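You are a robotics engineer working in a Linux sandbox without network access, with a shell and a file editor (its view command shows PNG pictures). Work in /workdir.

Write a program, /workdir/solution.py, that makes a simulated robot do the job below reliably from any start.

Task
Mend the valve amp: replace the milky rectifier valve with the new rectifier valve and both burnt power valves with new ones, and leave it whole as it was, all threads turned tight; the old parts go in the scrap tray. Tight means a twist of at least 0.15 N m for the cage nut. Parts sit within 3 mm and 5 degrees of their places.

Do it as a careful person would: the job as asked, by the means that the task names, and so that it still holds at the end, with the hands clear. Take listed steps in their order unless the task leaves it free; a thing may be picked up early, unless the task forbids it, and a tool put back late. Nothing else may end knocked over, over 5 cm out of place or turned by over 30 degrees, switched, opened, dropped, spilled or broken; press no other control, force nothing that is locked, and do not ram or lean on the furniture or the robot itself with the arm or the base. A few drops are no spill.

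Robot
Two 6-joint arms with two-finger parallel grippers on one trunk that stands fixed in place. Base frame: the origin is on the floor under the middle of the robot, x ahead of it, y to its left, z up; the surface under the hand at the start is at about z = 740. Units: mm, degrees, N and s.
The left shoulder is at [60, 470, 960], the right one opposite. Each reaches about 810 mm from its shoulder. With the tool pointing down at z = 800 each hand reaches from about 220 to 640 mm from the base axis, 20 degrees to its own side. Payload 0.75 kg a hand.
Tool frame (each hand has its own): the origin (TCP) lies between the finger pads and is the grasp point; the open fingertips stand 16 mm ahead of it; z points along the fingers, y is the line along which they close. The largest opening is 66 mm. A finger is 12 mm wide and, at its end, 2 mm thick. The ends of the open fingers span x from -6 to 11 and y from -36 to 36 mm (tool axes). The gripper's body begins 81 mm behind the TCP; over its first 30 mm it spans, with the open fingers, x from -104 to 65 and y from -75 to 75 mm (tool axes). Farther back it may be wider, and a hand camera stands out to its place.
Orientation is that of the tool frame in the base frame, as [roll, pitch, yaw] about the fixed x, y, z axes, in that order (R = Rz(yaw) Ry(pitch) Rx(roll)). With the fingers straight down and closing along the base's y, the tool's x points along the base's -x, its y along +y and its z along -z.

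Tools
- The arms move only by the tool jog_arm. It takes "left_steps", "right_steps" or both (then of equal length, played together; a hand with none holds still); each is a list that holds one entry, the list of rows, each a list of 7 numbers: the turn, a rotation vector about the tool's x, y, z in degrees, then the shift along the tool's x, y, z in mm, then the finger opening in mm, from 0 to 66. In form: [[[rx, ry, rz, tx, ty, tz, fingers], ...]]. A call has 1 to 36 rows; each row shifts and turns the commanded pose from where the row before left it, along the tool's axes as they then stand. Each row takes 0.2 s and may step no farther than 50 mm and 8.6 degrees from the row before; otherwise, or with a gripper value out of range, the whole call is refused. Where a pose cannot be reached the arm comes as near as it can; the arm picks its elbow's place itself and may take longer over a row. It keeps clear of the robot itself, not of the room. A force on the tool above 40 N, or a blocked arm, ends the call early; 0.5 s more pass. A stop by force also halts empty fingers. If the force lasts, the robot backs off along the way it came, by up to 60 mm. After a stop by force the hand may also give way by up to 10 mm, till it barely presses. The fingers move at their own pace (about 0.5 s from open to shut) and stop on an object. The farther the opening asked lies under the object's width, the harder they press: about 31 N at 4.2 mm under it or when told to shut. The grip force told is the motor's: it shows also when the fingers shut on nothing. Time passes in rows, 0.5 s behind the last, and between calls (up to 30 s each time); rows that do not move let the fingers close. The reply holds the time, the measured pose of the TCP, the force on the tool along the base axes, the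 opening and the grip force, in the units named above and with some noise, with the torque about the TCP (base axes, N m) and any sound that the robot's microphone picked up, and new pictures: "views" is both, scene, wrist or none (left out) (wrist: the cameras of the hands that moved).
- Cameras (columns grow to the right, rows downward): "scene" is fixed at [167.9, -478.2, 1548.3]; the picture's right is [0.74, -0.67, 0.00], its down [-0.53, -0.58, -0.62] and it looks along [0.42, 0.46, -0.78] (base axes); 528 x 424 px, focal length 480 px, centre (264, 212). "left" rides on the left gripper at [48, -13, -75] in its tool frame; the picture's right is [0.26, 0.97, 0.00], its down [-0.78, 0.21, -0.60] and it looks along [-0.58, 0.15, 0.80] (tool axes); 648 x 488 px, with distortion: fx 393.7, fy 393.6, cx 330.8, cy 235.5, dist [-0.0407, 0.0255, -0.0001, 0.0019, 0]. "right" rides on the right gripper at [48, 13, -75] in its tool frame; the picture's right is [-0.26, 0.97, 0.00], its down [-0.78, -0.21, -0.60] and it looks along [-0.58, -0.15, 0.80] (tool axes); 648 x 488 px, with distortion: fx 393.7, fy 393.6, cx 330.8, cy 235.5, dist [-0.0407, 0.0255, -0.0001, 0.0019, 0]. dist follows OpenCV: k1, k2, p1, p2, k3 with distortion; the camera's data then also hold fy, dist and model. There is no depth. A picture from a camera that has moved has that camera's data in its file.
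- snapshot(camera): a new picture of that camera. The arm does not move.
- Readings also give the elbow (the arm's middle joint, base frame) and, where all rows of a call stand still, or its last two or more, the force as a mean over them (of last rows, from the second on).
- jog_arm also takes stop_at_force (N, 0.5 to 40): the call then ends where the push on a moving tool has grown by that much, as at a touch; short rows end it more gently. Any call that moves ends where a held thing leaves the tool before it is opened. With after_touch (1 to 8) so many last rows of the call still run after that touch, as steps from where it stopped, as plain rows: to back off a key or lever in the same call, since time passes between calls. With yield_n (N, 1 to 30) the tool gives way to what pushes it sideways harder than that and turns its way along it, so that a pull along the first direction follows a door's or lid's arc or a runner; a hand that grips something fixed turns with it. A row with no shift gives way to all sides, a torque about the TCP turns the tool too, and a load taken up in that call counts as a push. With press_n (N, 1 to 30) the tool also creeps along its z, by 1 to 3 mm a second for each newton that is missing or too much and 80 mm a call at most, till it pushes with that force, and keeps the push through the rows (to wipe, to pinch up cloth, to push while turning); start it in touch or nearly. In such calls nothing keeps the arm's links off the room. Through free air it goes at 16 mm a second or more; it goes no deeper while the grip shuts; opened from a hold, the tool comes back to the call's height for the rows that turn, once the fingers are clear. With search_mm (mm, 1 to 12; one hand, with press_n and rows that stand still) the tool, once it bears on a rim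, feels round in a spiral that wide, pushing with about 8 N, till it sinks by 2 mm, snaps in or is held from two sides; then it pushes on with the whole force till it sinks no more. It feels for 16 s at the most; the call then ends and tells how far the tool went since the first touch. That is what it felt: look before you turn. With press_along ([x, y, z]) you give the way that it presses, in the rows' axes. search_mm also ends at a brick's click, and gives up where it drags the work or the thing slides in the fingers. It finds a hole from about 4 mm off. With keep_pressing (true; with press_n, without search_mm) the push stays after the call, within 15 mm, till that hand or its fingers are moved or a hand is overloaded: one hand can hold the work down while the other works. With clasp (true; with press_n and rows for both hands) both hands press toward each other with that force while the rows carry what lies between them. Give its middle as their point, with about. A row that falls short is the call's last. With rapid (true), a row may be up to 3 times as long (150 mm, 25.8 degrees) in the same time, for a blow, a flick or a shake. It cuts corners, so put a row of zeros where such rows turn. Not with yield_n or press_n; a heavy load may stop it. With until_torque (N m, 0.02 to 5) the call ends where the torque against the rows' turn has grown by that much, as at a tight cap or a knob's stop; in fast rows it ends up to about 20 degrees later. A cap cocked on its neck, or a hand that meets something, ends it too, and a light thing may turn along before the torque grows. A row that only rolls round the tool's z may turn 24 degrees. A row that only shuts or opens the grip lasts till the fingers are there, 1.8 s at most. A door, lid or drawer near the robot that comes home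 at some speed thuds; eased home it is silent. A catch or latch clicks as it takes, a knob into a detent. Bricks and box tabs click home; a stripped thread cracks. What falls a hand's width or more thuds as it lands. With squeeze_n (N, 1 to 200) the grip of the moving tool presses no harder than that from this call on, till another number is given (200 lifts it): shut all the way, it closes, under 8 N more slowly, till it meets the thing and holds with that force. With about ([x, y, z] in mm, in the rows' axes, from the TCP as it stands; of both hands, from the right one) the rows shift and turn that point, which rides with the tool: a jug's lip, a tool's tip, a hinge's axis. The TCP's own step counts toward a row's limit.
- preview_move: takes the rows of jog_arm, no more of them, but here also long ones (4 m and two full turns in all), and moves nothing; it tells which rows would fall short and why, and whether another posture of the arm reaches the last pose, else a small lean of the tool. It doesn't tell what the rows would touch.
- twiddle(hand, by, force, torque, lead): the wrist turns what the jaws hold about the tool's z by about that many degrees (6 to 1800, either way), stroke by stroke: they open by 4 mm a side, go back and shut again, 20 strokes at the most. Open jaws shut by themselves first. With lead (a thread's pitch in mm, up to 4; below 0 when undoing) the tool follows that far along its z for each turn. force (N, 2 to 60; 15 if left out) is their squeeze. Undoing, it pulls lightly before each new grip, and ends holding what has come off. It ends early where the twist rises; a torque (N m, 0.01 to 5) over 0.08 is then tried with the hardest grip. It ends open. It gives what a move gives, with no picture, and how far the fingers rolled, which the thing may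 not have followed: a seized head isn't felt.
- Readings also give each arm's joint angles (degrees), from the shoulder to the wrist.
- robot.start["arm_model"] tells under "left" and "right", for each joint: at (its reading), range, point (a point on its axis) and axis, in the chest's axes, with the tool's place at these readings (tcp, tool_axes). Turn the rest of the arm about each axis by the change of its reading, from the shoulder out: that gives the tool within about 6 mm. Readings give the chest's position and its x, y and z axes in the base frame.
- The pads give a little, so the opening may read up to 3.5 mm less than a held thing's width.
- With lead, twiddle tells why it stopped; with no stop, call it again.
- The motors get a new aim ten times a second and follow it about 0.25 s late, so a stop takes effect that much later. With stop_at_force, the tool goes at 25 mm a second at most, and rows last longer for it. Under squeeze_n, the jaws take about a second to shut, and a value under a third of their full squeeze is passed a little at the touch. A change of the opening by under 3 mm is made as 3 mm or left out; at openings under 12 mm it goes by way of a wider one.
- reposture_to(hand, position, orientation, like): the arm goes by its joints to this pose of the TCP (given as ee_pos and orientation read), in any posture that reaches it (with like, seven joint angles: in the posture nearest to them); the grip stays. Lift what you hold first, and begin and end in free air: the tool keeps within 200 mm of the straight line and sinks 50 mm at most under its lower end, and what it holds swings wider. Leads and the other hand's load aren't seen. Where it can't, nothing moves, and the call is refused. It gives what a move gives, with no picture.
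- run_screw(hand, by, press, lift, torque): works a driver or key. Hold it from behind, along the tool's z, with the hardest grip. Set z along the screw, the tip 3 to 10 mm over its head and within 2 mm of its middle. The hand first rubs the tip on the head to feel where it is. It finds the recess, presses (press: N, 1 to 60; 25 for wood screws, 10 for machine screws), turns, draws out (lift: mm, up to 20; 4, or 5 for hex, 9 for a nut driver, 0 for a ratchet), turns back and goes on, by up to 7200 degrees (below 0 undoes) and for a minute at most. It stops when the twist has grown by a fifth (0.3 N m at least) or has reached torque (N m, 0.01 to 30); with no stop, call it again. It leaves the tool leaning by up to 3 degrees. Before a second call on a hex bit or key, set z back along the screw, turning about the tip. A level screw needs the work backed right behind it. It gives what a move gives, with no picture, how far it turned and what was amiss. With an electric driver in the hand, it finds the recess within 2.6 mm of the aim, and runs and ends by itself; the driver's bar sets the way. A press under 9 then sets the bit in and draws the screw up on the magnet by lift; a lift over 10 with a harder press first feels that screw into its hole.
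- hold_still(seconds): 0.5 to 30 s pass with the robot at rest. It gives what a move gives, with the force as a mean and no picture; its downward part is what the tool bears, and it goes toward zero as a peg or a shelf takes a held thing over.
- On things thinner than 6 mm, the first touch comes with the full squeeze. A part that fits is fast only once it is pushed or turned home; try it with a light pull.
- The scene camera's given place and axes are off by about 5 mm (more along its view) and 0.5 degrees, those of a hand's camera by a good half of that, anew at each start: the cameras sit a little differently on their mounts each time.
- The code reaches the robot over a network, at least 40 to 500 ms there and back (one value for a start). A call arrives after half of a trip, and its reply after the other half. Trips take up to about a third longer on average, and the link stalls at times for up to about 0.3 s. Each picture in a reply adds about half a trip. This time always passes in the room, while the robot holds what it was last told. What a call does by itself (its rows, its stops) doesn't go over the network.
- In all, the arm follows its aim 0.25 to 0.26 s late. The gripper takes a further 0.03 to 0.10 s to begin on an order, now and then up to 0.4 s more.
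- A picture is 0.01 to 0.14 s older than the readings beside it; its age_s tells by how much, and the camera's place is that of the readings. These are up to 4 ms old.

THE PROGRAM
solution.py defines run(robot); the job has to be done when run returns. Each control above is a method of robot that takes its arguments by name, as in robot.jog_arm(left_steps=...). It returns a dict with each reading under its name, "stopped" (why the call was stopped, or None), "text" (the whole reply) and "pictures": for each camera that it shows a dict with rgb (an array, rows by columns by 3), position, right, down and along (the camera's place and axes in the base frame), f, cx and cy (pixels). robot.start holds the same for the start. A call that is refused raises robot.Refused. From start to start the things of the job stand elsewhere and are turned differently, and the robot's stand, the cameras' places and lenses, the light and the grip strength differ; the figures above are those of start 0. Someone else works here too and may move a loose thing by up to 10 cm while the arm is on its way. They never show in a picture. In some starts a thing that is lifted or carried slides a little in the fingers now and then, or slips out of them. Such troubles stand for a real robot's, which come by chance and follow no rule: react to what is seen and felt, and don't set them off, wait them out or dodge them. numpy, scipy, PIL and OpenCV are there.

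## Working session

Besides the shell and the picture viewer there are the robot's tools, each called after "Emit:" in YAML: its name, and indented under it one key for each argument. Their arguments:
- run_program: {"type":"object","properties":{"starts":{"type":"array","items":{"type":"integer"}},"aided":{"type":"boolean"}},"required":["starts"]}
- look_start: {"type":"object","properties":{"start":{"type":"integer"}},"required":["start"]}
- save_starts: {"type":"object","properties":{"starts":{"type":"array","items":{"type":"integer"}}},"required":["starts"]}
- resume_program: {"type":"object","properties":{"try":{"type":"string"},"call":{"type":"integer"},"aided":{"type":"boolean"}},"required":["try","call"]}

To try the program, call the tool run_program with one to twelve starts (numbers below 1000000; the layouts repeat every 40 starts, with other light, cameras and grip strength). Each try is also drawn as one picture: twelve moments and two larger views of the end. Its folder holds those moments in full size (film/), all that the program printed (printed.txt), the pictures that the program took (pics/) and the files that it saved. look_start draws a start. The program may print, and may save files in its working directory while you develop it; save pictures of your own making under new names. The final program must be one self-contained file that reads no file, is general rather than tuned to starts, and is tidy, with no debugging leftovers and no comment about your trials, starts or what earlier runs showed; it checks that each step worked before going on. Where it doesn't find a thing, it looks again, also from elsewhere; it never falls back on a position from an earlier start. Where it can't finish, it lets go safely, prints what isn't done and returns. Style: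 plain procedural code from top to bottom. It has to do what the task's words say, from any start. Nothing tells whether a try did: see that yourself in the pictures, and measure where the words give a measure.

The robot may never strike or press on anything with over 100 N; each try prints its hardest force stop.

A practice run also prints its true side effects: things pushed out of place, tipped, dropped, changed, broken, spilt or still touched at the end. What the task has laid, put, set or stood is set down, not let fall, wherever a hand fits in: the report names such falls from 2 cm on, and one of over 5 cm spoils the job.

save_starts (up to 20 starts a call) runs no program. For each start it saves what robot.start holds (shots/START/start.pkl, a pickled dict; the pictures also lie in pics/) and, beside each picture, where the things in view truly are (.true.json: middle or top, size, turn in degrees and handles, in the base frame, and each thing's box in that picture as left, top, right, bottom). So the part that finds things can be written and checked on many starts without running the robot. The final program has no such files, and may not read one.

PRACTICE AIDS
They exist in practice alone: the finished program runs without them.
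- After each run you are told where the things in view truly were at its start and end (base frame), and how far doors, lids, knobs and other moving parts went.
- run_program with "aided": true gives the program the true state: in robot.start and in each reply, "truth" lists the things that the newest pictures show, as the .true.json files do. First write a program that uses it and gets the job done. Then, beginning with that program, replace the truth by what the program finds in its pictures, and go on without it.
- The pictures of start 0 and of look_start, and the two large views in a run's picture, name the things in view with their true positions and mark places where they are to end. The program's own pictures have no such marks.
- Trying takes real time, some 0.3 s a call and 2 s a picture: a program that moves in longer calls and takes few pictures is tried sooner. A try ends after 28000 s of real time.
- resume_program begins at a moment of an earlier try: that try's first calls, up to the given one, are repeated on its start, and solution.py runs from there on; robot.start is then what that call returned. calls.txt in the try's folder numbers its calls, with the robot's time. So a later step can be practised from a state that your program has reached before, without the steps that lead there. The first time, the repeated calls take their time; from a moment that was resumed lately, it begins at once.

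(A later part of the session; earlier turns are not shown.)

Emit:
run_program:
  starts: [2,4,6,10,12,3,7,9,11]
  aided: true

```text
start 2: the program ran to its end; ended at 788 s after 262 calls; force stops 0; side effects: none; picture: runs/069_start2/film.png
truly, at the start (base frame, mm): valve cage middle [501.0, -50.0, 854.0], turned -90.0 degrees; new rectifier valve middle [530.0, -298.0, 789.0], turned -85.0 degrees; new power valve middle [466.0, -304.0, 785.0], turned -85.0 degrees; new power valve middle [403.0, -309.0, 785.0], turned -85.0 degrees; cage nut middle [501.0, -174.0, 806.0], turned -90.0 degrees; milky rectifier valve middle [501.0, 7.0, 841.0], turned -90.0 degrees; burnt power valve middle [501.0, -50.0, 837.0], turned -90.0 degrees; burnt power valve middle [501.0, -107.0, 837.0], turned -90.0 degrees; scrap tray top [537.0, 230.0, 744.0], turned -90.0 degrees; valve holder middle [466.0, -304.0, 748.0], turned -85.0 degrees; valve amplifier middle [540.0, -50.0, 800.0], turned -90.0 degrees
truly, at the end (base frame, mm): valve cage middle [235.0, -48.0, 769.0], turned -89.0 degrees; new rectifier valve middle [530.0, -298.0, 789.0], turned -85.0 degrees; new power valve middle [466.0, -304.0, 785.0], turned -85.0 degrees; new power valve middle [403.0, -309.0, 785.0], turned -85.0 degrees; cage nut middle [373.0, -171.0, 749.0], turned 158.0 degrees; milky rectifier valve middle [501.0, 7.0, 841.0], turned -90.0 degrees; burnt power valve middle [501.0, -50.0, 837.0], turned -90.0 degrees; burnt power valve middle [501.0, -107.0, 837.0], turned -90.0 degrees; scrap tray top [537.0, 230.0, 744.0], turned -90.0 degrees; valve holder middle [466.0, -304.0, 748.0], turned -85.0 degrees; tailpiece spacer middle [472.0, -385.0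, 746.0], turned -90.0 degrees; power plug middle [310.0, 515.0, 746.0], turned 80.0 degrees; thumbwheel middle [472.0, -440.0, 746.0], turned -90.0 degrees; thumb nut middle [527.0, -385.0, 748.0], turned -90.0 degrees; scrap tray middle [537.0, 230.0, 755.0], turned -90.0 degrees; power plug middle [310.0, 555.0, 746.0], turned -60.0 degrees
[105] STEP take_cage_off 186
[122] Trouble: the cage slipped out.
[159] STEP put_cage_on 242
[174] Trouble: the cage slipped out.
[187] look failed in sight
[187] Trouble: the cage isn't where it was.
[200] look failed in confirm
[205] Trouble: the cage can't be reached.
[213] Trouble: the cage can't be reached.
[221] Trouble: the cage can't be reached.
[229] Trouble: the cage can't be reached.
[237] Trouble: the cage can't be reached.
[245] Trouble: the cage can't be reached.
[253] Trouble: the cage can't be reached.
[261] Trouble: the cage can't be reached.
[261] NOT DONE

start 4: the program ran to its end; ended at 2060 s after 610 calls; force stops 0; side effects: none; picture: runs/069_start4/film.png
truly, at the start (base frame, mm): valve cage middle [501.0, -50.0, 854.0], turned -90.0 degrees; new rectifier valve middle [502.0, -303.0, 789.0], turned -88.0 degrees; new power valve middle [438.0, -305.0, 785.0], turned -88.0 degrees; new power valve middle [374.0, -308.0, 785.0], turned -88.0 degrees; cage nut middle [501.0, -174.0, 806.0], turned -90.0 degrees; milky rectifier valve middle [501.0, 7.0, 841.0], turned -90.0 degrees; burnt power valve middle [501.0, -50.0, 837.0], turned -90.0 degrees; burnt power valve middle [501.0, -107.0, 837.0], turned -90.0 degrees; scrap tray top [537.0, 230.0, 744.0], turned -90.0 degrees; valve amplifier middle [540.0, -50.0, 800.0], turned -90.0 degrees; valve holder middle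 [438.0, -305.0, 748.0], turned -88.0 degrees; scrap tray middle [537.0, 230.0, 755.0], turned -90.0 degrees
truly, at the end (base frame, mm): valve cage middle [245.0, -41.0, 769.0], turned -90.0 degrees; new rectifier valve middle [502.0, -303.0, 789.0], turned -88.0 degrees; new power valve middle [438.0, -305.0, 785.0], turned -88.0 degrees; new power valve middle [374.0, -308.0, 785.0], turned -88.0 degrees; cage nut middle [371.0, -165.0, 749.0], turned -158.0 degrees; milky rectifier valve middle [501.0, 8.0, 841.0], turned -90.0 degrees; burnt power valve middle [500.0, -49.0, 837.0], turned -90.0 degrees; burnt power valve middle [500.0, -106.0, 837.0], turned -90.0 degrees; scrap tray top [537.0, 230.0, 744.0], turned -90.0 degrees; valve holder middle [438.0, -305.0, 748.0], turned -88.0 degrees; tailpiece spacer middle [472.0, -385.0, 746.0], turned -90.0 degrees; thumbwheel middle [472.0, -440.0, 746.0], turned -90.0 degrees; thumb nut middle [527.0, -385.0, 748.0], turned -90.0 degrees; power plug middle [310.0, 515.0, 746.0], turned 80.0 degrees; scrap tray middle [537.0, 230.0, 755.0], turned -90.0 degrees; thumbwheel middle [472.0, -495.0, 746.0], turned -90.0 degrees
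[102] STEP take_cage_off 328
[118] Trouble: the cage slipped out.
[129] look failed in confirm
[159] STEP put_cage_on 337
[179] Trouble: the cage slipped out.
[227] STEP take_cage_off 472
[247] Trouble: the cage slipped out.
[280] STEP put_cage_on 453
[301] Trouble: the cage slipped out.
[352] STEP take_cage_off 319
[371] Trouble: the cage slipped out.
[403] STEP put_cage_on 96
[416] Trouble: the cage slipped out.
[439] look failed in confirm
[462] Trouble: the cage wasn't found.
[471] Trouble: the cage can't be reached.
[482] look failed in survey_view
[488] look failed in survey_view
[490] look failed in survey_view
[495] look failed in confirm
[505] look failed in confirm
[507] look failed in survey_view
[513] look failed in survey_view
[515] look failed in survey_view
[518] look failed in confirm
[523] Trouble: the cage can't be reached.
[532] Trouble: the cage can't be reached.
[549] Trouble: the fingers missed the cage.
[563] Trouble: the fingers missed the cage.
[580] Trouble: the fingers missed the cage.
[595] Trouble: the fingers missed the cage.
[609] Trouble: the fingers missed the cage.
[609] NOT DONE

start 6: the program ran to its end; ended at 739 s after 296 calls; force stops 0; side effects: none; picture: runs/069_start6/film.png
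truly, at the start (base frame, mm): valve cage middle [501.0, -50.0, 854.0], turned -90.0 degrees; new rectifier valve middle [522.0, -277.0, 789.0], turned -85.0 degrees; new power valve middle [458.0, -283.0, 785.0], turned -85.0 degrees; new power valve middle [395.0, -288.0, 785.0], turned -85.0 degrees; cage nut middle [501.0, -174.0, 806.0], turned -90.0 degrees; milky rectifier valve middle [501.0, 7.0, 841.0], turned -90.0 degrees; burnt power valve middle [501.0, -50.0, 837.0], turned -90.0 degrees; burnt power valve middle [501.0, -107.0, 837.0], turned -90.0 degrees; scrap tray top [537.0, 230.0, 744.0], turned -90.0 degrees; valve holder middle [458.0, -283.0, 748.0], turned -85.0 degrees; valve amplifier middle [540.0, -50.0, 800.0], turned -90.0 degrees; thumb nut middle [527.0, -385.0, 748.0], turned -90.0 degrees
truly, at the end (base frame, mm): valve cage middle [284.0, -36.0, 769.0], turned -94.0 degrees; new rectifier valve middle [522.0, -277.0, 789.0], turned -85.0 degrees; new power valve middle [458.0, -283.0, 785.0], turned -85.0 degrees; new power valve middle [395.0, -288.0, 785.0], turned -85.0 degrees; cage nut middle [373.0, -165.0, 749.0], turned -171.0 degrees; milky rectifier valve middle [501.0, 7.0, 841.0], turned -90.0 degrees; burnt power valve middle [501.0, -50.0, 837.0], turned -90.0 degrees; burnt power valve middle [500.0, -107.0, 837.0], turned -90.0 degrees; scrap tray top [537.0, 230.0, 744.0], turned -90.0 degrees; valve holder middle [458.0, -283.0, 748.0], turned -85.0 degrees; tailpiece spacer middle [472.0, -385.0, 746.0], turned -90.0 degrees; thumbwheel middle [472.0, -440.0, 746.0], turned -90.0 degrees; thumb nut middle [527.0, -385.0, 748.0], turned -90.0 degrees; scrap tray middle [537.0, 230.0, 755.0], turned -90.0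 degrees; thumbwheel middle [472.0, -495.0, 746.0], turned -90.0 degrees; thumb nut middle [527.0, -440.0, 748.0], turned -90.0 degrees
[104] STEP take_cage_off 140
[120] Trouble: the cage slipped out.
[158] STEP put_cage_on 278
[172] Trouble: the cage slipped out.
[193] Trouble: the fingers missed the cage.
[206] Trouble: the fingers missed the cage.
[219] Trouble: the fingers missed the cage.
[232] Trouble: the fingers missed the cage.
[246] Trouble: the fingers missed the cage.
[259] Trouble: the fingers missed the cage.
[273] Trouble: the fingers missed the cage.
[284] look failed in sight
[284] Trouble: the cage isn't where it was.
[295] Trouble: the cage can't be reached.
[295] NOT DONE

start 10: the program ran to its end; ended at 1168 s after 420 calls; force stops 0; side effects: none; picture: runs/069_start10/film.png
truly, at the start (base frame, mm): valve cage middle [501.0, -50.0, 854.0], turned -90.0 degrees; new rectifier valve middle [549.0, -261.0, 789.0], turned -69.0 degrees; new power valve middle [490.0, -285.0, 785.0], turned -69.0 degrees; new power valve middle [430.0, -308.0, 785.0], turned -69.0 degrees; cage nut middle [501.0, -174.0, 806.0], turned -90.0 degrees; milky rectifier valve middle [501.0, 7.0, 841.0], turned -90.0 degrees; burnt power valve middle [501.0, -50.0, 837.0], turned -90.0 degrees; burnt power valve middle [501.0, -107.0, 837.0], turned -90.0 degrees; scrap tray top [537.0, 230.0, 744.0], turned -90.0 degrees; valve holder middle [490.0, -285.0, 748.0], turned -69.0 degrees; tailpiece spacer middle [472.0, -385.0, 746.0], turned -90.0 degrees; thumb nut middle [527.0, -385.0, 748.0], turned -90.0 degrees; thumbwheel middle [472.0, -440.0, 746.0], turned -90.0 degrees; tone knob middle [582.0, -385.0, 750.0], turned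 -90.0 degrees; valve amplifier middle [540.0, -50.0, 800.0], turned -90.0 degrees; thumbwheel middle [472.0, -495.0, 746.0], turned -90.0 degrees
truly, at the end (base frame, mm): valve cage middle [272.0, -43.0, 800.0], turned -90.0 degrees; new rectifier valve middle [549.0, -261.0, 789.0], turned -69.0 degrees; new power valve middle [490.0, -285.0, 785.0], turned -69.0 degrees; new power valve middle [430.0, -308.0, 785.0], turned -69.0 degrees; cage nut middle [370.0, -166.0, 749.0], turned 112.0 degrees; milky rectifier valve middle [501.0, 8.0, 841.0], turned -90.0 degrees; burnt power valve middle [500.0, -49.0, 837.0], turned -90.0 degrees; burnt power valve middle [500.0, -106.0, 837.0], turned -90.0 degrees; scrap tray top [537.0, 230.0, 744.0], turned -90.0 degrees; valve holder middle [490.0, -285.0, 748.0], turned -69.0 degrees; tailpiece spacer middle [472.0, -385.0, 746.0], turned -90.0 degrees; power plug middle [310.0, 515.0, 746.0], turned 80.0 degrees; thumbwheel middle [472.0, -440.0, 746.0], turned -90.0 degrees; thumb nut middle [527.0, -385.0, 748.0], turned -90.0 degrees; scrap tray middle [537.0, 230.0, 755.0], turned -90.0 degrees; power plug middle [310.0, 555.0, 746.0], turned -60.0 degrees
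[104] STEP take_cage_off 134
[120] Trouble: the cage slipped out.
[156] STEP put_cage_on 62
[170] Trouble: the cage slipped out.
[242] STEP take_cage_off 218
[260] Trouble: the cage slipped out.
[275] look failed in confirm
[306] STEP put_cage_on 210
[318] Trouble: the cage slipped out.
[367] STEP take_cage_off 397
[385] Trouble: the cage slipped out.

start 12: the program ran to its end; ended at 1209 s after 524 calls; force stops 0; side effects: va cage was dropped, not set down; picture: runs/069_start12/film.png
truly, at the start (base frame, mm): valve cage middle [501.0, -50.0, 854.0], turned -90.0 degrees; new rectifier valve middle [527.0, -285.0, 789.0], turned -105.0 degrees; new power valve middle [465.0, -268.0, 785.0], turned -105.0 degrees; new power valve middle [404.0, -251.0, 785.0], turned -105.0 degrees; cage nut middle [501.0, -174.0, 806.0], turned -90.0 degrees; milky rectifier valve middle [501.0, 7.0, 841.0], turned -90.0 degrees; burnt power valve middle [501.0, -50.0, 837.0], turned -90.0 degrees; burnt power valve middle [501.0, -107.0, 837.0], turned -90.0 degrees; scrap tray top [537.0, 230.0, 744.0], turned -90.0 degrees; valve holder middle [465.0, -268.0, 748.0], turned -105.0 degrees; valve amplifier middle [540.0, -50.0, 800.0], turned -90.0 degrees; tailpiece spacer middle [472.0, -385.0, 746.0], turned -90.0 degrees; thumb nut middle [527.0, -385.0, 748.0], turned -90.0 degrees
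truly, at the end (base frame, mm): valve cage middle [272.0, -40.0, 800.0], turned -91.0 degrees; new rectifier valve middle [527.0, -285.0, 789.0], turned -105.0 degrees; new power valve middle [465.0, -268.0, 785.0], turned -105.0 degrees; new power valve middle [404.0, -251.0, 785.0], turned -105.0 degrees; cage nut middle [384.0, -180.0, 749.0], turned -156.0 degrees; milky rectifier valve middle [501.0, 8.0, 841.0], turned -90.0 degrees; burnt power valve middle [500.0, -49.0, 837.0], turned -90.0 degrees; burnt power valve middle [500.0, -106.0, 837.0], turned -90.0 degrees; scrap tray top [537.0, 230.0, 744.0], turned -90.0 degrees; valve holder middle [465.0, -268.0, 748.0], turned -105.0 degrees; tailpiece spacer middle [472.0, -385.0, 746.0], turned -90.0 degrees; thumbwheel middle [472.0, -440.0, 746.0], turned -90.0 degrees; power plug middle [310.0, 515.0, 746.0], turned 80.0 degrees; scrap tray middle [537.0, 230.0, 755.0], turned -90.0 degrees; thumb nut middle [527.0, -385.0, 748.0], turned -90.0 degrees; thumbwheel middle [472.0, -495.0, 746.0], turned -90.0 degrees
[105] STEP take_cage_off 227
[123] Trouble: the cage slipped out.
[158] STEP put_cage_on 283
[173] Trouble: the cage slipped out.
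[227] Trouble: the cage isn't down in its place.
[250] Trouble: the right arm was stopped: stopped in row 7 (right hand): the held thing left the tool; the commanded pose is now the measured one.
[299] STEP take_cage_off 433
[317] Trouble: the cage slipped out.
[350] STEP put_cage_on 65
[363] Trouble: the cage slipped out.
[416] Trouble: the cage isn't down in its place.
[468] STEP take_cage_off 184
[486] Trouble: the cage slipped out.

start 3: the program ran to its end; ended at 1118 s after 455 calls; force stops 0; side effects: none; picture: runs/069_start3/film.png
truly, at the start (base frame, mm): valve cage middle [501.0, -50.0, 854.0], turned -90.0 degrees; new rectifier valve middle [508.0, -266.0, 789.0], turned -79.0 degrees; new power valve middle [445.0, -279.0, 785.0], turned -79.0 degrees; new power valve middle [382.0, -291.0, 785.0], turned -79.0 degrees; cage nut middle [501.0, -174.0, 806.0], turned -90.0 degrees; milky rectifier valve middle [501.0, 7.0, 841.0], turned -90.0 degrees; burnt power valve middle [501.0, -50.0, 837.0], turned -90.0 degrees; burnt power valve middle [501.0, -107.0, 837.0], turned -90.0 degrees; scrap tray top [537.0, 230.0, 744.0], turned -90.0 degrees; valve holder middle [445.0, -279.0, 748.0], turned -79.0 degrees; valve amplifier middle [540.0, -50.0, 800.0], turned -90.0 degrees; scrap tray middle [537.0, 230.0, 755.0], turned -90.0 degrees
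truly, at the end (base frame, mm): valve cage middle [500.0, -49.0, 854.0], turned -90.0 degrees; new rectifier valve middle [508.0, -266.0, 789.0], turned -79.0 degrees; new power valve middle [445.0, -279.0, 785.0], turned -79.0 degrees; new power valve middle [382.0, -291.0, 785.0], turned -79.0 degrees; cage nut middle [318.0, -160.0, 751.0], turned -1.0 degrees; milky rectifier valve middle [500.0, 8.0, 841.0], turned -91.0 degrees; burnt power valve middle [500.0, -49.0, 837.0], turned -91.0 degrees; burnt power valve middle [499.0, -106.0, 837.0], turned -91.0 degrees; scrap tray top [537.0, 230.0, 744.0], turned -90.0 degrees; valve holder middle [445.0, -279.0, 748.0], turned -79.0 degrees; tailpiece spacer middle [472.0, -385.0, 746.0], turned -90.0 degrees; thumbwheel middle [472.0, -440.0, 746.0], turned -90.0 degrees; scrap tray middle [537.0, 230.0, 755.0], turned -90.0 degrees; power plug middle [310.0, 515.0, 746.0], turned 80.0 degrees; thumb nut middle [527.0, -385.0, 748.0], turned -90.0 degrees; thumbwheel middle [472.0, -495.0, 746.0], turned -90.0 degrees
[31] STEP take_nut_off 22
[94] Trouble: the nut slipped out.
[105] STEP put_nut_on 44
[121] Trouble: the nut slipped out.
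[148] look failed in put_down
[151] look failed in put_down
[209] STEP aside 159
[223] Trouble: the nut slipped out.
[256] STEP put_nut_on 119
[270] Trouble: the nut slipped out.
[309] STEP aside 122
[323] Trouble: the nut slipped out.
[356] STEP put_nut_on 25
[368] Trouble: the nut slipped out.
[403] STEP aside 82
[418] Trouble: the nut slipped out.

start 7: the program ran to its end; ended at 1136 s after 441 calls; force stops 0; side effects: none; picture: runs/069_start7/film.png
truly, at the start (base frame, mm): valve cage middle [501.0, -50.0, 854.0], turned -90.0 degrees; new rectifier valve middle [538.0, -300.0, 789.0], turned -92.0 degrees; new power valve middle [474.0, -297.0, 785.0], turned -92.0 degrees; new power valve middle [410.0, -295.0, 785.0], turned -92.0 degrees; cage nut middle [501.0, -174.0, 806.0], turned -90.0 degrees; milky rectifier valve middle [501.0, 7.0, 841.0], turned -90.0 degrees; burnt power valve middle [501.0, -50.0, 837.0], turned -90.0 degrees; burnt power valve middle [501.0, -107.0, 837.0], turned -90.0 degrees; scrap tray top [537.0, 230.0, 744.0], turned -90.0 degrees; valve holder middle [474.0, -297.0, 748.0], turned -92.0 degrees; tailpiece spacer middle [472.0, -385.0, 746.0], turned -90.0 degrees; valve amplifier middle [540.0, -50.0, 800.0], turned -90.0 degrees; thumb nut middle [527.0, -385.0, 748.0], turned -90.0 degrees; thumbwheel middle [472.0, -440.0, 746.0], turned -90.0 degrees; thumb nut middle [527.0, -440.0, 748.0], turned -90.0 degrees; tone knob middle [582.0, -385.0, 750.0], turned -90.0 degrees
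truly, at the end (base frame, mm): valve cage middle [500.0, -49.0, 854.0], turned -91.0 degrees; new rectifier valve middle [538.0, -300.0, 789.0], turned -92.0 degrees; new power valve middle [474.0, -297.0, 785.0], turned -92.0 degrees; new power valve middle [410.0, -295.0, 785.0], turned -92.0 degrees; cage nut middle [370.0, -166.0, 749.0], turned 67.0 degrees; milky rectifier valve middle [500.0, 8.0, 841.0], turned -91.0 degrees; burnt power valve middle [500.0, -49.0, 837.0], turned -91.0 degrees; burnt power valve middle [499.0, -106.0, 837.0], turned -91.0 degrees; scrap tray top [537.0, 230.0, 744.0], turned -90.0 degrees; valve holder middle [474.0, -297.0, 748.0], turned -92.0 degrees; tailpiece spacer middle [472.0, -385.0, 746.0], turned -90.0 degrees; thumbwheel middle [472.0, -440.0, 746.0], turned -90.0 degrees; scrap tray middle [537.0, 230.0, 755.0], turned -90.0 degrees; thumb nut middle [527.0, -385.0, 748.0], turned -90.0 degrees; thumbwheel middle [472.0, -495.0, 746.0], turned -90.0 degrees; thumb nut middle [527.0, -440.0, 748.0], turned -90.0 degrees
[31] STEP take_nut_off 40
[95] Trouble: the nut slipped out.
[106] STEP put_nut_on 27
[120] Trouble: the cage slipped out.
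[150] Trouble: the right arm was stopped: stopped in row 16 (right hand): the held thing left the tool; the commanded pose is now the measured one.
[276] STEP aside 84
[291] Trouble: the nut slipped out.
[306] look failed in sight
[306] Trouble: the nut isn't where it was.
[340] STEP put_nut_on 104
[354] Trouble: the nut slipped out.
[392] STEP aside 132
[407] Trouble: the nut slipped out.

start 9: the program ran to its end; ended at 1156 s after 394 calls; force stops 0; side effects: none; picture: runs/069_start9/film.png
truly, at the start (base frame, mm): valve cage middle [501.0, -50.0, 854.0], turned -90.0 degrees; new rectifier valve middle [513.0, -296.0, 789.0], turned -100.0 degrees; new power valve middle [450.0, -285.0, 785.0], turned -100.0 degrees; new power valve middle [387.0, -274.0, 785.0], turned -100.0 degrees; cage nut middle [501.0, -174.0, 806.0], turned -90.0 degrees; milky rectifier valve middle [501.0, 7.0, 841.0], turned -90.0 degrees; burnt power valve middle [501.0, -50.0, 837.0], turned -90.0 degrees; burnt power valve middle [501.0, -107.0, 837.0], turned -90.0 degrees; scrap tray top [537.0, 230.0, 744.0], turned -90.0 degrees; valve holder middle [450.0, -285.0, 748.0], turned -100.0 degrees; valve amplifier middle [540.0, -50.0, 800.0], turned -90.0 degrees; scrap tray middle [537.0, 230.0, 755.0], turned -90.0 degrees; thumb nut middle [527.0, -385.0, 748.0], turned -90.0 degrees
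truly, at the end (base frame, mm): valve cage middle [500.0, -49.0, 854.0], turned -91.0 degrees; new rectifier valve middle [513.0, -296.0, 789.0], turned -100.0 degrees; new power valve middle [450.0, -285.0, 785.0], turned -100.0 degrees; new power valve middle [388.0, -274.0, 785.0], turned -101.0 degrees; cage nut middle [539.0, -144.0, 803.0], turned 60.0 degrees; milky rectifier valve middle [500.0, 8.0, 841.0], turned -90.0 degrees; burnt power valve middle [500.0, -49.0, 837.0], turned -90.0 degrees; burnt power valve middle [499.0, -106.0, 837.0], turned -90.0 degrees; scrap tray top [537.0, 230.0, 744.0], turned -90.0 degrees; valve holder middle [450.0, -285.0, 748.0], turned -100.0 degrees; tailpiece spacer middle [472.0, -385.0, 746.0], turned -90.0 degrees; thumbwheel middle [472.0, -440.0, 746.0], turned -90.0 degrees; scrap tray middle [537.0, 230.0, 755.0], turned -90.0 degrees; thumb nut middle [527.0, -385.0, 748.0], turned -90.0 degrees; thumbwheel middle [472.0, -495.0, 746.0], turned -90.0 degrees; thumb nut middle [527.0, -440.0, 748.0], turned -90.0 degrees
[31] STEP take_nut_off 49
[99] Trouble: the nut slipped out.
[184] STEP put_nut_on 93
[197] Trouble: the nut slipped out.
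[282] STEP aside 23
[294] Trouble: the nut slipped out.
[305] Trouble: the nut can't be reached.
[316] Trouble: the nut can't be reached.
[327] Trouble: the nut can't be reached.
[338] Trouble: the nut can't be reached.
[349] Trouble: the nut can't be reached.
[360] Trouble: the nut can't be reached.
[371] Trouble: the nut can't be reached.
[382] Trouble: the nut can't be reached.
[393] Trouble: the nut can't be reached.
[393] NOT DONE

start 11: the program ran to its end; ended at 1116 s after 392 calls; force stops 0; side effects: none; picture: runs/069_start11/film.png
truly, at the start (base frame, mm): valve cage middle [501.0, -50.0, 854.0], turned -90.0 degrees; new rectifier valve middle [487.0, -291.0, 789.0], turned -100.0 degrees; new power valve middle [424.0, -280.0, 785.0], turned -100.0 degrees; new power valve middle [361.0, -270.0, 785.0], turned -100.0 degrees; cage nut middle [501.0, -174.0, 806.0], turned -90.0 degrees; milky rectifier valve middle [501.0, 7.0, 841.0], turned -90.0 degrees; burnt power valve middle [501.0, -50.0, 837.0], turned -90.0 degrees; burnt power valve middle [501.0, -107.0, 837.0], turned -90.0 degrees; scrap tray top [537.0, 230.0, 744.0], turned -90.0 degrees; valve holder middle [424.0, -280.0, 748.0], turned -100.0 degrees; valve amplifier middle [540.0, -50.0, 800.0], turned -90.0 degrees
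truly, at the end (base frame, mm): valve cage middle [501.0, -50.0, 854.0], turned -90.0 degrees; new rectifier valve middle [487.0, -291.0, 789.0], turned -100.0 degrees; new power valve middle [424.0, -280.0, 785.0], turned -100.0 degrees; new power valve middle [361.0, -270.0, 785.0], turned -100.0 degrees; cage nut middle [373.0, -174.0, 751.0], turned -90.0 degrees; milky rectifier valve middle [501.0, 7.0, 841.0], turned -90.0 degrees; burnt power valve middle [501.0, -50.0, 837.0], turned -90.0 degrees; burnt power valve middle [501.0, -107.0, 837.0], turned -90.0 degrees; scrap tray top [537.0, 230.0, 744.0], turned -90.0 degrees; valve holder middle [424.0, -280.0, 748.0], turned -100.0 degrees; tailpiece spacer middle [472.0, -385.0, 746.0], turned -90.0 degrees; thumbwheel middle [472.0, -440.0, 746.0], turned -90.0 degrees; thumb nut middle [527.0, -385.0, 748.0], turned -90.0 degrees; scrap tray middle [537.0, 230.0, 755.0], turned -90.0 degrees; thumb nut middle [527.0, -440.0, 748.0], turned -90.0 degrees; thumbwheel middle [472.0, -495.0, 746.0], turned -90.0 degrees
[31] STEP take_nut_off 69
[96] Trouble: the nut slipped out.
[110] STEP put_nut_on 51
[112] look failed in sight
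[112] Trouble: the nut isn't where it was.
[128] look failed in sight
[128] Trouble: the nut isn't where it was.
[147] look failed in sight
[147] Trouble: the nut isn't where it was.
[158] look failed in confirm
[168] look failed in sight
[168] Trouble: the nut isn't where it was.
[184] Trouble: the nut needs another grip.
[192] look failed in sight
[192] Trouble: the nut isn't where it was.
[222] Trouble: the nut slipped out.
[253] look failed in put_down
[340] STEP aside 39
[355] Trouble: the nut slipped out.
```

```bash
cd /workdir && cp bak/solution_066.py solution.py; show(){ sed -n "/^\[$2 /,/^\[$3 /p" runs/069_start$1/trace.txt | grep -v "push<\|truth [nmbs]\|truth valve [ah]\|truth cage nut\|hold_still\|checkpoint\|survey_view\|set_grip<[lr]e\|travel<peer\|RECOVER\|move<release" | cut -c1-170; }; show 6 172 207; echo; show 2 174 206; echo;  show 4 532 564
```

```text
[172 487s] travel<put_cage_on r 17  [ 414.1  -49.7 1022.9] F [-3.9 -3.1 -1.1] Tz -0.01 gap 0.0  {'heard': 'thud'}
[172 487s] Trouble: the cage slipped out.
[173 487s]   truth valve cage [284.0, -36.0, 769.0] -94.0 90
[180 500s] HUNT cage [306.6 -34.5 771. ] -4/88 0.65/144 1 views 7s
[182 510s] HUNT cage [306.4 -33.6 768.5] -4/89 0.56/293 2 views 9s
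[183 510s] LOOK confirm ok amp 0.94/168 r[-0.2  0.1 -0.2 -0.1 -0.1  0.1] cage 0.62/149 d[-0.1 -0.5 -0.2  0.1  0.7 -1. ] 9.9s
[183 510s] SETTLE cage [306.1 -34.3 767.9] -4/89 -> [306.1 -34.3 769.1] -4/90 
[183 510s]   truth valve cage [284.0, -36.0, 769.0] -94.0 90
[183 510s] APPROACH right cage grip 180/70 [306.1 -34.3 769.1] -4/90
[184 524s] travel<approach r 25  [381.2 -44.7 838.4] F [-0.3 -0.1  0.4] Tz 0.01 gap 66.0  
[185 524s] LOOK sight ok amp 0.00/0 r[ 0.7 -1.2 -0.4 -0.1 -0.2 -0. ] cage 0.61/334 d[-0.9 -1.4 -0.6 -1.3  0.5 -0.6] 2.9s
[186 528s] move<approach r 7  [369.3 -42.7 806.6] F [-3.6 -4.9 -0.2] Tz 0.0 gap 66.0  
[187 528s] LOOK sight ok amp 0.00/0 r[ 0.7 -1.3 -0.1 -0.1 -0.1 -0.1] cage 0.69/360 d[-0.  -0.9 -0.2  2.4 -0.   1.1] 1.6s
[188 530s] set_grip<approach r 4  [370.3 -41.9 808.3] F [-4.2 -5.  -0.5] Tz -0.03 gap 66.0  
[189 533s] move<approach r 9  [354.6 -48.4 770.7] F [-0.3  1.3 -0.4] Tz 0.03 gap 66.0  
[190 535s] move<approach r 6  [355.7 -48.3 772.2] F [ 0.7 -0.4 -0.9] Tz -0.01 gap 66.0  
[191 536s] move<approach r 6  [355.7 -48.4 771.8] F [ 0.1 -1.  -1. ] Tz -0.02 gap 66.0  
[192 538s] move<approach r 6  [356.4 -47.2 775.8] F [-0.4  0.  -0.1] Tz 0.0 gap 66.0  
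[193 540s] set_grip<lift r 4  [356.7 -47.  776.2] F [-0.5 -0.6 -0.5] Tz -0.01 gap 0.0  
[193 540s] Trouble: the fingers missed the cage.
[194 540s]   truth valve cage [284.0, -36.0, 769.0] -94.0 90
[199 549s] APPROACH right cage grip 180/70 [305.1 -37.7 769.5] -5/90
[200 551s] travel<approach r 8  [381.7 -49.7 845.4] F [ 0.1 -0.3 -0.6] Tz 0.01 gap 66.0  
[201 551s] LOOK sight ok amp 0.00/0 r[ 0.5 -0.9  0.1 -0.  -0.1 -0. ] cage 0.62/340 d[-0.2  0.1  0.8 -2.  -0.1 -1. ] 2.6s
[202 555s] move<approach r 7  [370.3 -43.7 814. ] F [-1.5 -2.2  0.5] Tz 0.05 gap 66.0  
[203 555s] LOOK sight ok amp 0.00/0 r[ 0.5 -1.3 -0.1 -0.1 -0.1 -0.1] cage 0.57/356 d[-0.   0.6 -0.1  0.3 -0.   0.2] 5.1s
[204 559s] set_grip<approach r 4  [371.9 -41.8 817.3] F [-4.7 -5.4 -0.4] Tz -0.05 gap 66.0  
[205 561s] move<approach r 10  [357.5 -42.9 778.8] F [-0.9 -1.8  0.3] Tz 0.0 gap 66.0  
[206 563s] set_grip<lift r 4  [357.7 -42.7 779. ] F [-2.1 -2.3  0. ] Tz -0.01 gap 0.0  
[206 563s] Trouble: the fingers missed the cage.

[174 482s] travel<put_cage_on r 16  [ 384.2  -49.3 1031.4] F [-1.7 -1.4 -0.1] Tz 0.07 gap 0.0  {'heard': 'thud'}
[174 482s] Trouble: the cage slipped out.
[175 482s]   truth valve cage [235.0, -48.0, 769.0] -89.0 90
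[182 495s] HUNT cage [252.9   0.5 769.8] 1/90 0.50/125 1 views 8s
[184 504s] HUNT cage [253.3 -11.6 769.6] 1/90 0.46/282 2 views 9s
[185 504s] LOOK confirm ok amp 0.97/108 r[-0.   0.2  1.   0.1  0.1 -0. ] cage 0.56/173 d[ 3.1  6.9  1.7 -0.2  6.9 -0.7] 8.7s
[185 504s] SETTLE cage [254.5  -4.6 759.2] 1/97 -> [254.5  -4.6 769.1] 1/90 
[185 504s]   truth valve cage [235.0, -48.0, 769.0] -89.0 90
[185 504s] APPROACH right cage grip -0/70 [254.5  -4.6 769.1] 1/90
[186 519s] travel<approach r 24  [339.7  -3.1 844. ] F [-2.3 -2.8  0.7] Tz -0.01 gap 65.6  
[187 519s] LOOK sight FAILED amp 0.97/200 r[ 0.6 -1.1 -1.4  0.1 -0.3  0.2] cage 0.38/263 d[ 0.  0.  0.  0.  0. -0.] 4.5s
[187 519s] Trouble: the cage isn't where it was.
[188 519s]   truth valve cage [235.0, -48.0, 769.0] -89.0 90
[195 534s] HUNT cage [245.  -51.8 757.9] 2/99 0.38/223 1 views 10s
[197 546s] HUNT cage [328.3 -51.4 767.3] 0/89 0.43/369 2 views 14s
[199 563s] HUNT cage [334.1 -53.6 762.7] 1/90 0.39/385 2 views 11s
[200 563s] LOOK confirm FAILED amp 0.94/192 r[-0.1  0.1 -0.2  0.  -0.  -0. ] cage 0.24/206 d[0. 0. 0. 0. 0. 0.] 8.9s
[202 577s] HUNT cage [255.3 -52.9 770.3] 1/90 0.42/547 3 views 20s
[204 598s] HUNT cage [234.9 -54.5 770.1] 1/91 0.61/341 2 views 13s
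[205 598s] LOOK confirm ok amp 0.95/102 r[-0.7  0.8  0.1  0.1 -0.  -0. ] cage 0.54/191 d[ 4.5  2.4 -1.   0.1 -5.3  1.5] 5.9s
[205 598s] SETTLE cage [236.1 -52.2 769.2] 1/97 -> [236.1 -52.2 769.1] 1/90 
[205 598s]   truth valve cage [235.0, -48.0, 769.0] -89.0 90
[205 598s] Trouble: the cage can't be reached.

[532 1891s] LOOK confirm ok amp 0.98/95 r[-0.   0.3 -0.5  0.   0.1 -0. ] cage 0.63/165 d[-0.4  0.7  0.1  0.2  0.5 -0.8] 10.1s
[532 1891s] SETTLE cage [247.2 -37.  770.9] -1/89 -> [247.2 -37.  769.1] -1/90 
[532 1891s]   truth valve cage [245.0, -41.0, 769.0] -90.0 90
[532 1891s] Trouble: the cage can't be reached.
[533 1891s]   truth valve cage [245.0, -41.0, 769.0] -90.0 90
[537 1906s] HUNT cage [267.8 -34.5 771. ] -2/88 0.62/182 1 views 6s
[539 1916s] HUNT cage [267.7 -34.  769.5] -1/90 0.59/365 2 views 7s
[540 1916s] LOOK confirm ok amp 0.96/103 r[ 0.3  0.2  0.4  0.   0.  -0. ] cage 0.69/151 d[-0.4  0.7 -0.1 -0.  -0.1 -1. ] 11.2s
[540 1916s] SETTLE cage [267.6 -33.2 769.9] -1/90 -> [267.6 -33.2 769.1] -1/90 
[540 1916s]   truth valve cage [245.0, -41.0, 769.0] -90.0 90
[540 1916s] APPROACH right cage grip 180/60 [267.6 -33.2 769.1] -1/90
[541 1930s] travel<approach r 25  [350.2 -34.8 833.2] F [ 3.6  4.1 -0.1] Tz 0.02 gap 66.0  
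[542 1930s] LOOK sight ok amp 0.00/0 r[-0.5 -1.2  0.8 -0.2  0.   0.1] cage 0.66/402 d[ 0.5 -0.1 -1.  -0.5 -0.2 -0.6] 2.0s
[543 1933s] move<approach r 7  [331.8 -37.9 799.9] F [-2.5 -1.5 -1. ] Tz -0.05 gap 66.0  
[544 1935s] move<approach r 6  [330.6 -36.7 800.6] F [-0.2  0.  -1.4] Tz 0.04 gap 66.0  
[545 1935s] LOOK sight ok amp 0.00/0 r[-0.6 -0.8  0.7 -0.1  0.1  0.1] cage 0.68/450 d[-0.2  0.4 -0.1  0.4  0.1  0.4] 1.9s
[546 1938s] set_grip<approach r 4  [329.6 -35.8 801.2] F [-0.9 -1.4 -0.7] Tz 0.0 gap 66.0  
[547 1940s] move<approach r 9  [313.9 -37.  771.7] F [ 3.9  5.5 -1.1] Tz 0.04 gap 66.0  
[548 1942s] move<approach r 6  [313.9 -37.6 773.7] F [ 3.3  3.3 -0.6] Tz -0.01 gap 66.0  
[549 1944s] set_grip<lift r 4  [313.8 -37.8 773.8] F [ 3.3  4.  -1. ] Tz 0.05 gap 0.0  
[549 1944s] Trouble: the fingers missed the cage.
[550 1944s]   truth valve cage [245.0, -41.0, 769.0] -90.0 90
[555 1954s] APPROACH right cage grip 180/60 [266.6 -32.7 768.9] -1/90
[556 1956s] travel<approach r 8  [350.3 -33.8 838.4] F [2.1 2.2 0.5] Tz 0.02 gap 65.8  
[557 1956s] LOOK sight ok amp 0.00/0 r[-0.7 -1.1  0.7 -0.1  0.1  0. ] cage 0.57/396 d[ 0.5 -2.1 -1.  -1.8  0.2 -1.2] 3.0s
[558 1960s] move<approach r 7  [329.3 -32.1 805.1] F [-0.8 -2.2 -1.2] Tz -0.03 gap 65.8  
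[559 1960s] LOOK sight ok amp 0.00/0 r[-0.7 -0.7  0.8 -0.1  0.1  0.1] cage 0.64/466 d[-1.3  9.1  4.4  1.7 -2.4  1.2] 3.5s
[560 1964s] set_grip<approach r 4  [328.6 -31.3 805.5] F [-1.5 -2.3 -0.1] Tz -0.01 gap 65.8  
[561 1967s] move<approach r 8  [316.3 -31.3 777.3] F [-2.5 -2.2 -0.3] Tz -0.02 gap 65.8  
[562 1968s] move<approach r 6  [316.4 -28.5 780.5] F [-1.   0.2 -0.8] Tz -0.01 gap 65.8  
[563 1970s] set_grip<lift r 4  [316.5 -28.4 780.7] F [ 1.5  1.9 -0.6] Tz 0.01 gap 0.0  
[563 1970s] Trouble: the fingers missed the cage.
```

```bash
cd /workdir && ls runs/069_start6/fit_1[89]*; ls runs/069_start4/fit_5[34]*; ls runs/069_start2/fit_{18,19,20}*
```

```text
runs/069_start6/fit_180_0.jpg
runs/069_start6/fit_182_0.jpg
runs/069_start6/fit_183_0.jpg
runs/069_start6/fit_185_0.jpg
runs/069_start6/fit_187_0.jpg
runs/069_start4/fit_531_0.jpg
runs/069_start4/fit_532_0.jpg
runs/069_start4/fit_537_0.jpg
runs/069_start4/fit_539_0.jpg
runs/069_start4/fit_540_0.jpg
runs/069_start4/fit_542_0.jpg
runs/069_start4/fit_545_0.jpg
runs/069_start2/fit_182_0.jpg
runs/069_start2/fit_184_0.jpg
runs/069_start2/fit_185_0.jpg
runs/069_start2/fit_187_0.jpg
runs/069_start2/fit_195_0.jpg
runs/069_start2/fit_197_0.jpg
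runs/069_start2/fit_199_0.jpg
runs/069_start2/fit_200_0.jpg
runs/069_start2/fit_202_0.jpg
runs/069_start2/fit_204_0.jpg
runs/069_start2/fit_205_0.jpg
```

```bash
cd /workdir; wc -l src/*.py; ls bak | tail -20
```

```text
  103 src/a_geom.py
  103 src/b_shapes.py
  379 src/c_vision.py
  299 src/d_arm.py
  261 src/e_look.py
  445 src/f_job.py
   53 src/g_run.py
 1643 total
solution_037.py
solution_044.py
solution_047.py
solution_054.py
solution_061.py
solution_066.py
src_ctx10a
src_ctx11a
src_ctx12a
src_ctx12b
src_ctx13
src_ctx14
src_ctx14a
src_ctx15a
src_ctx6a
src_ctx7a
src_ctx8a
src_ctx9a
```

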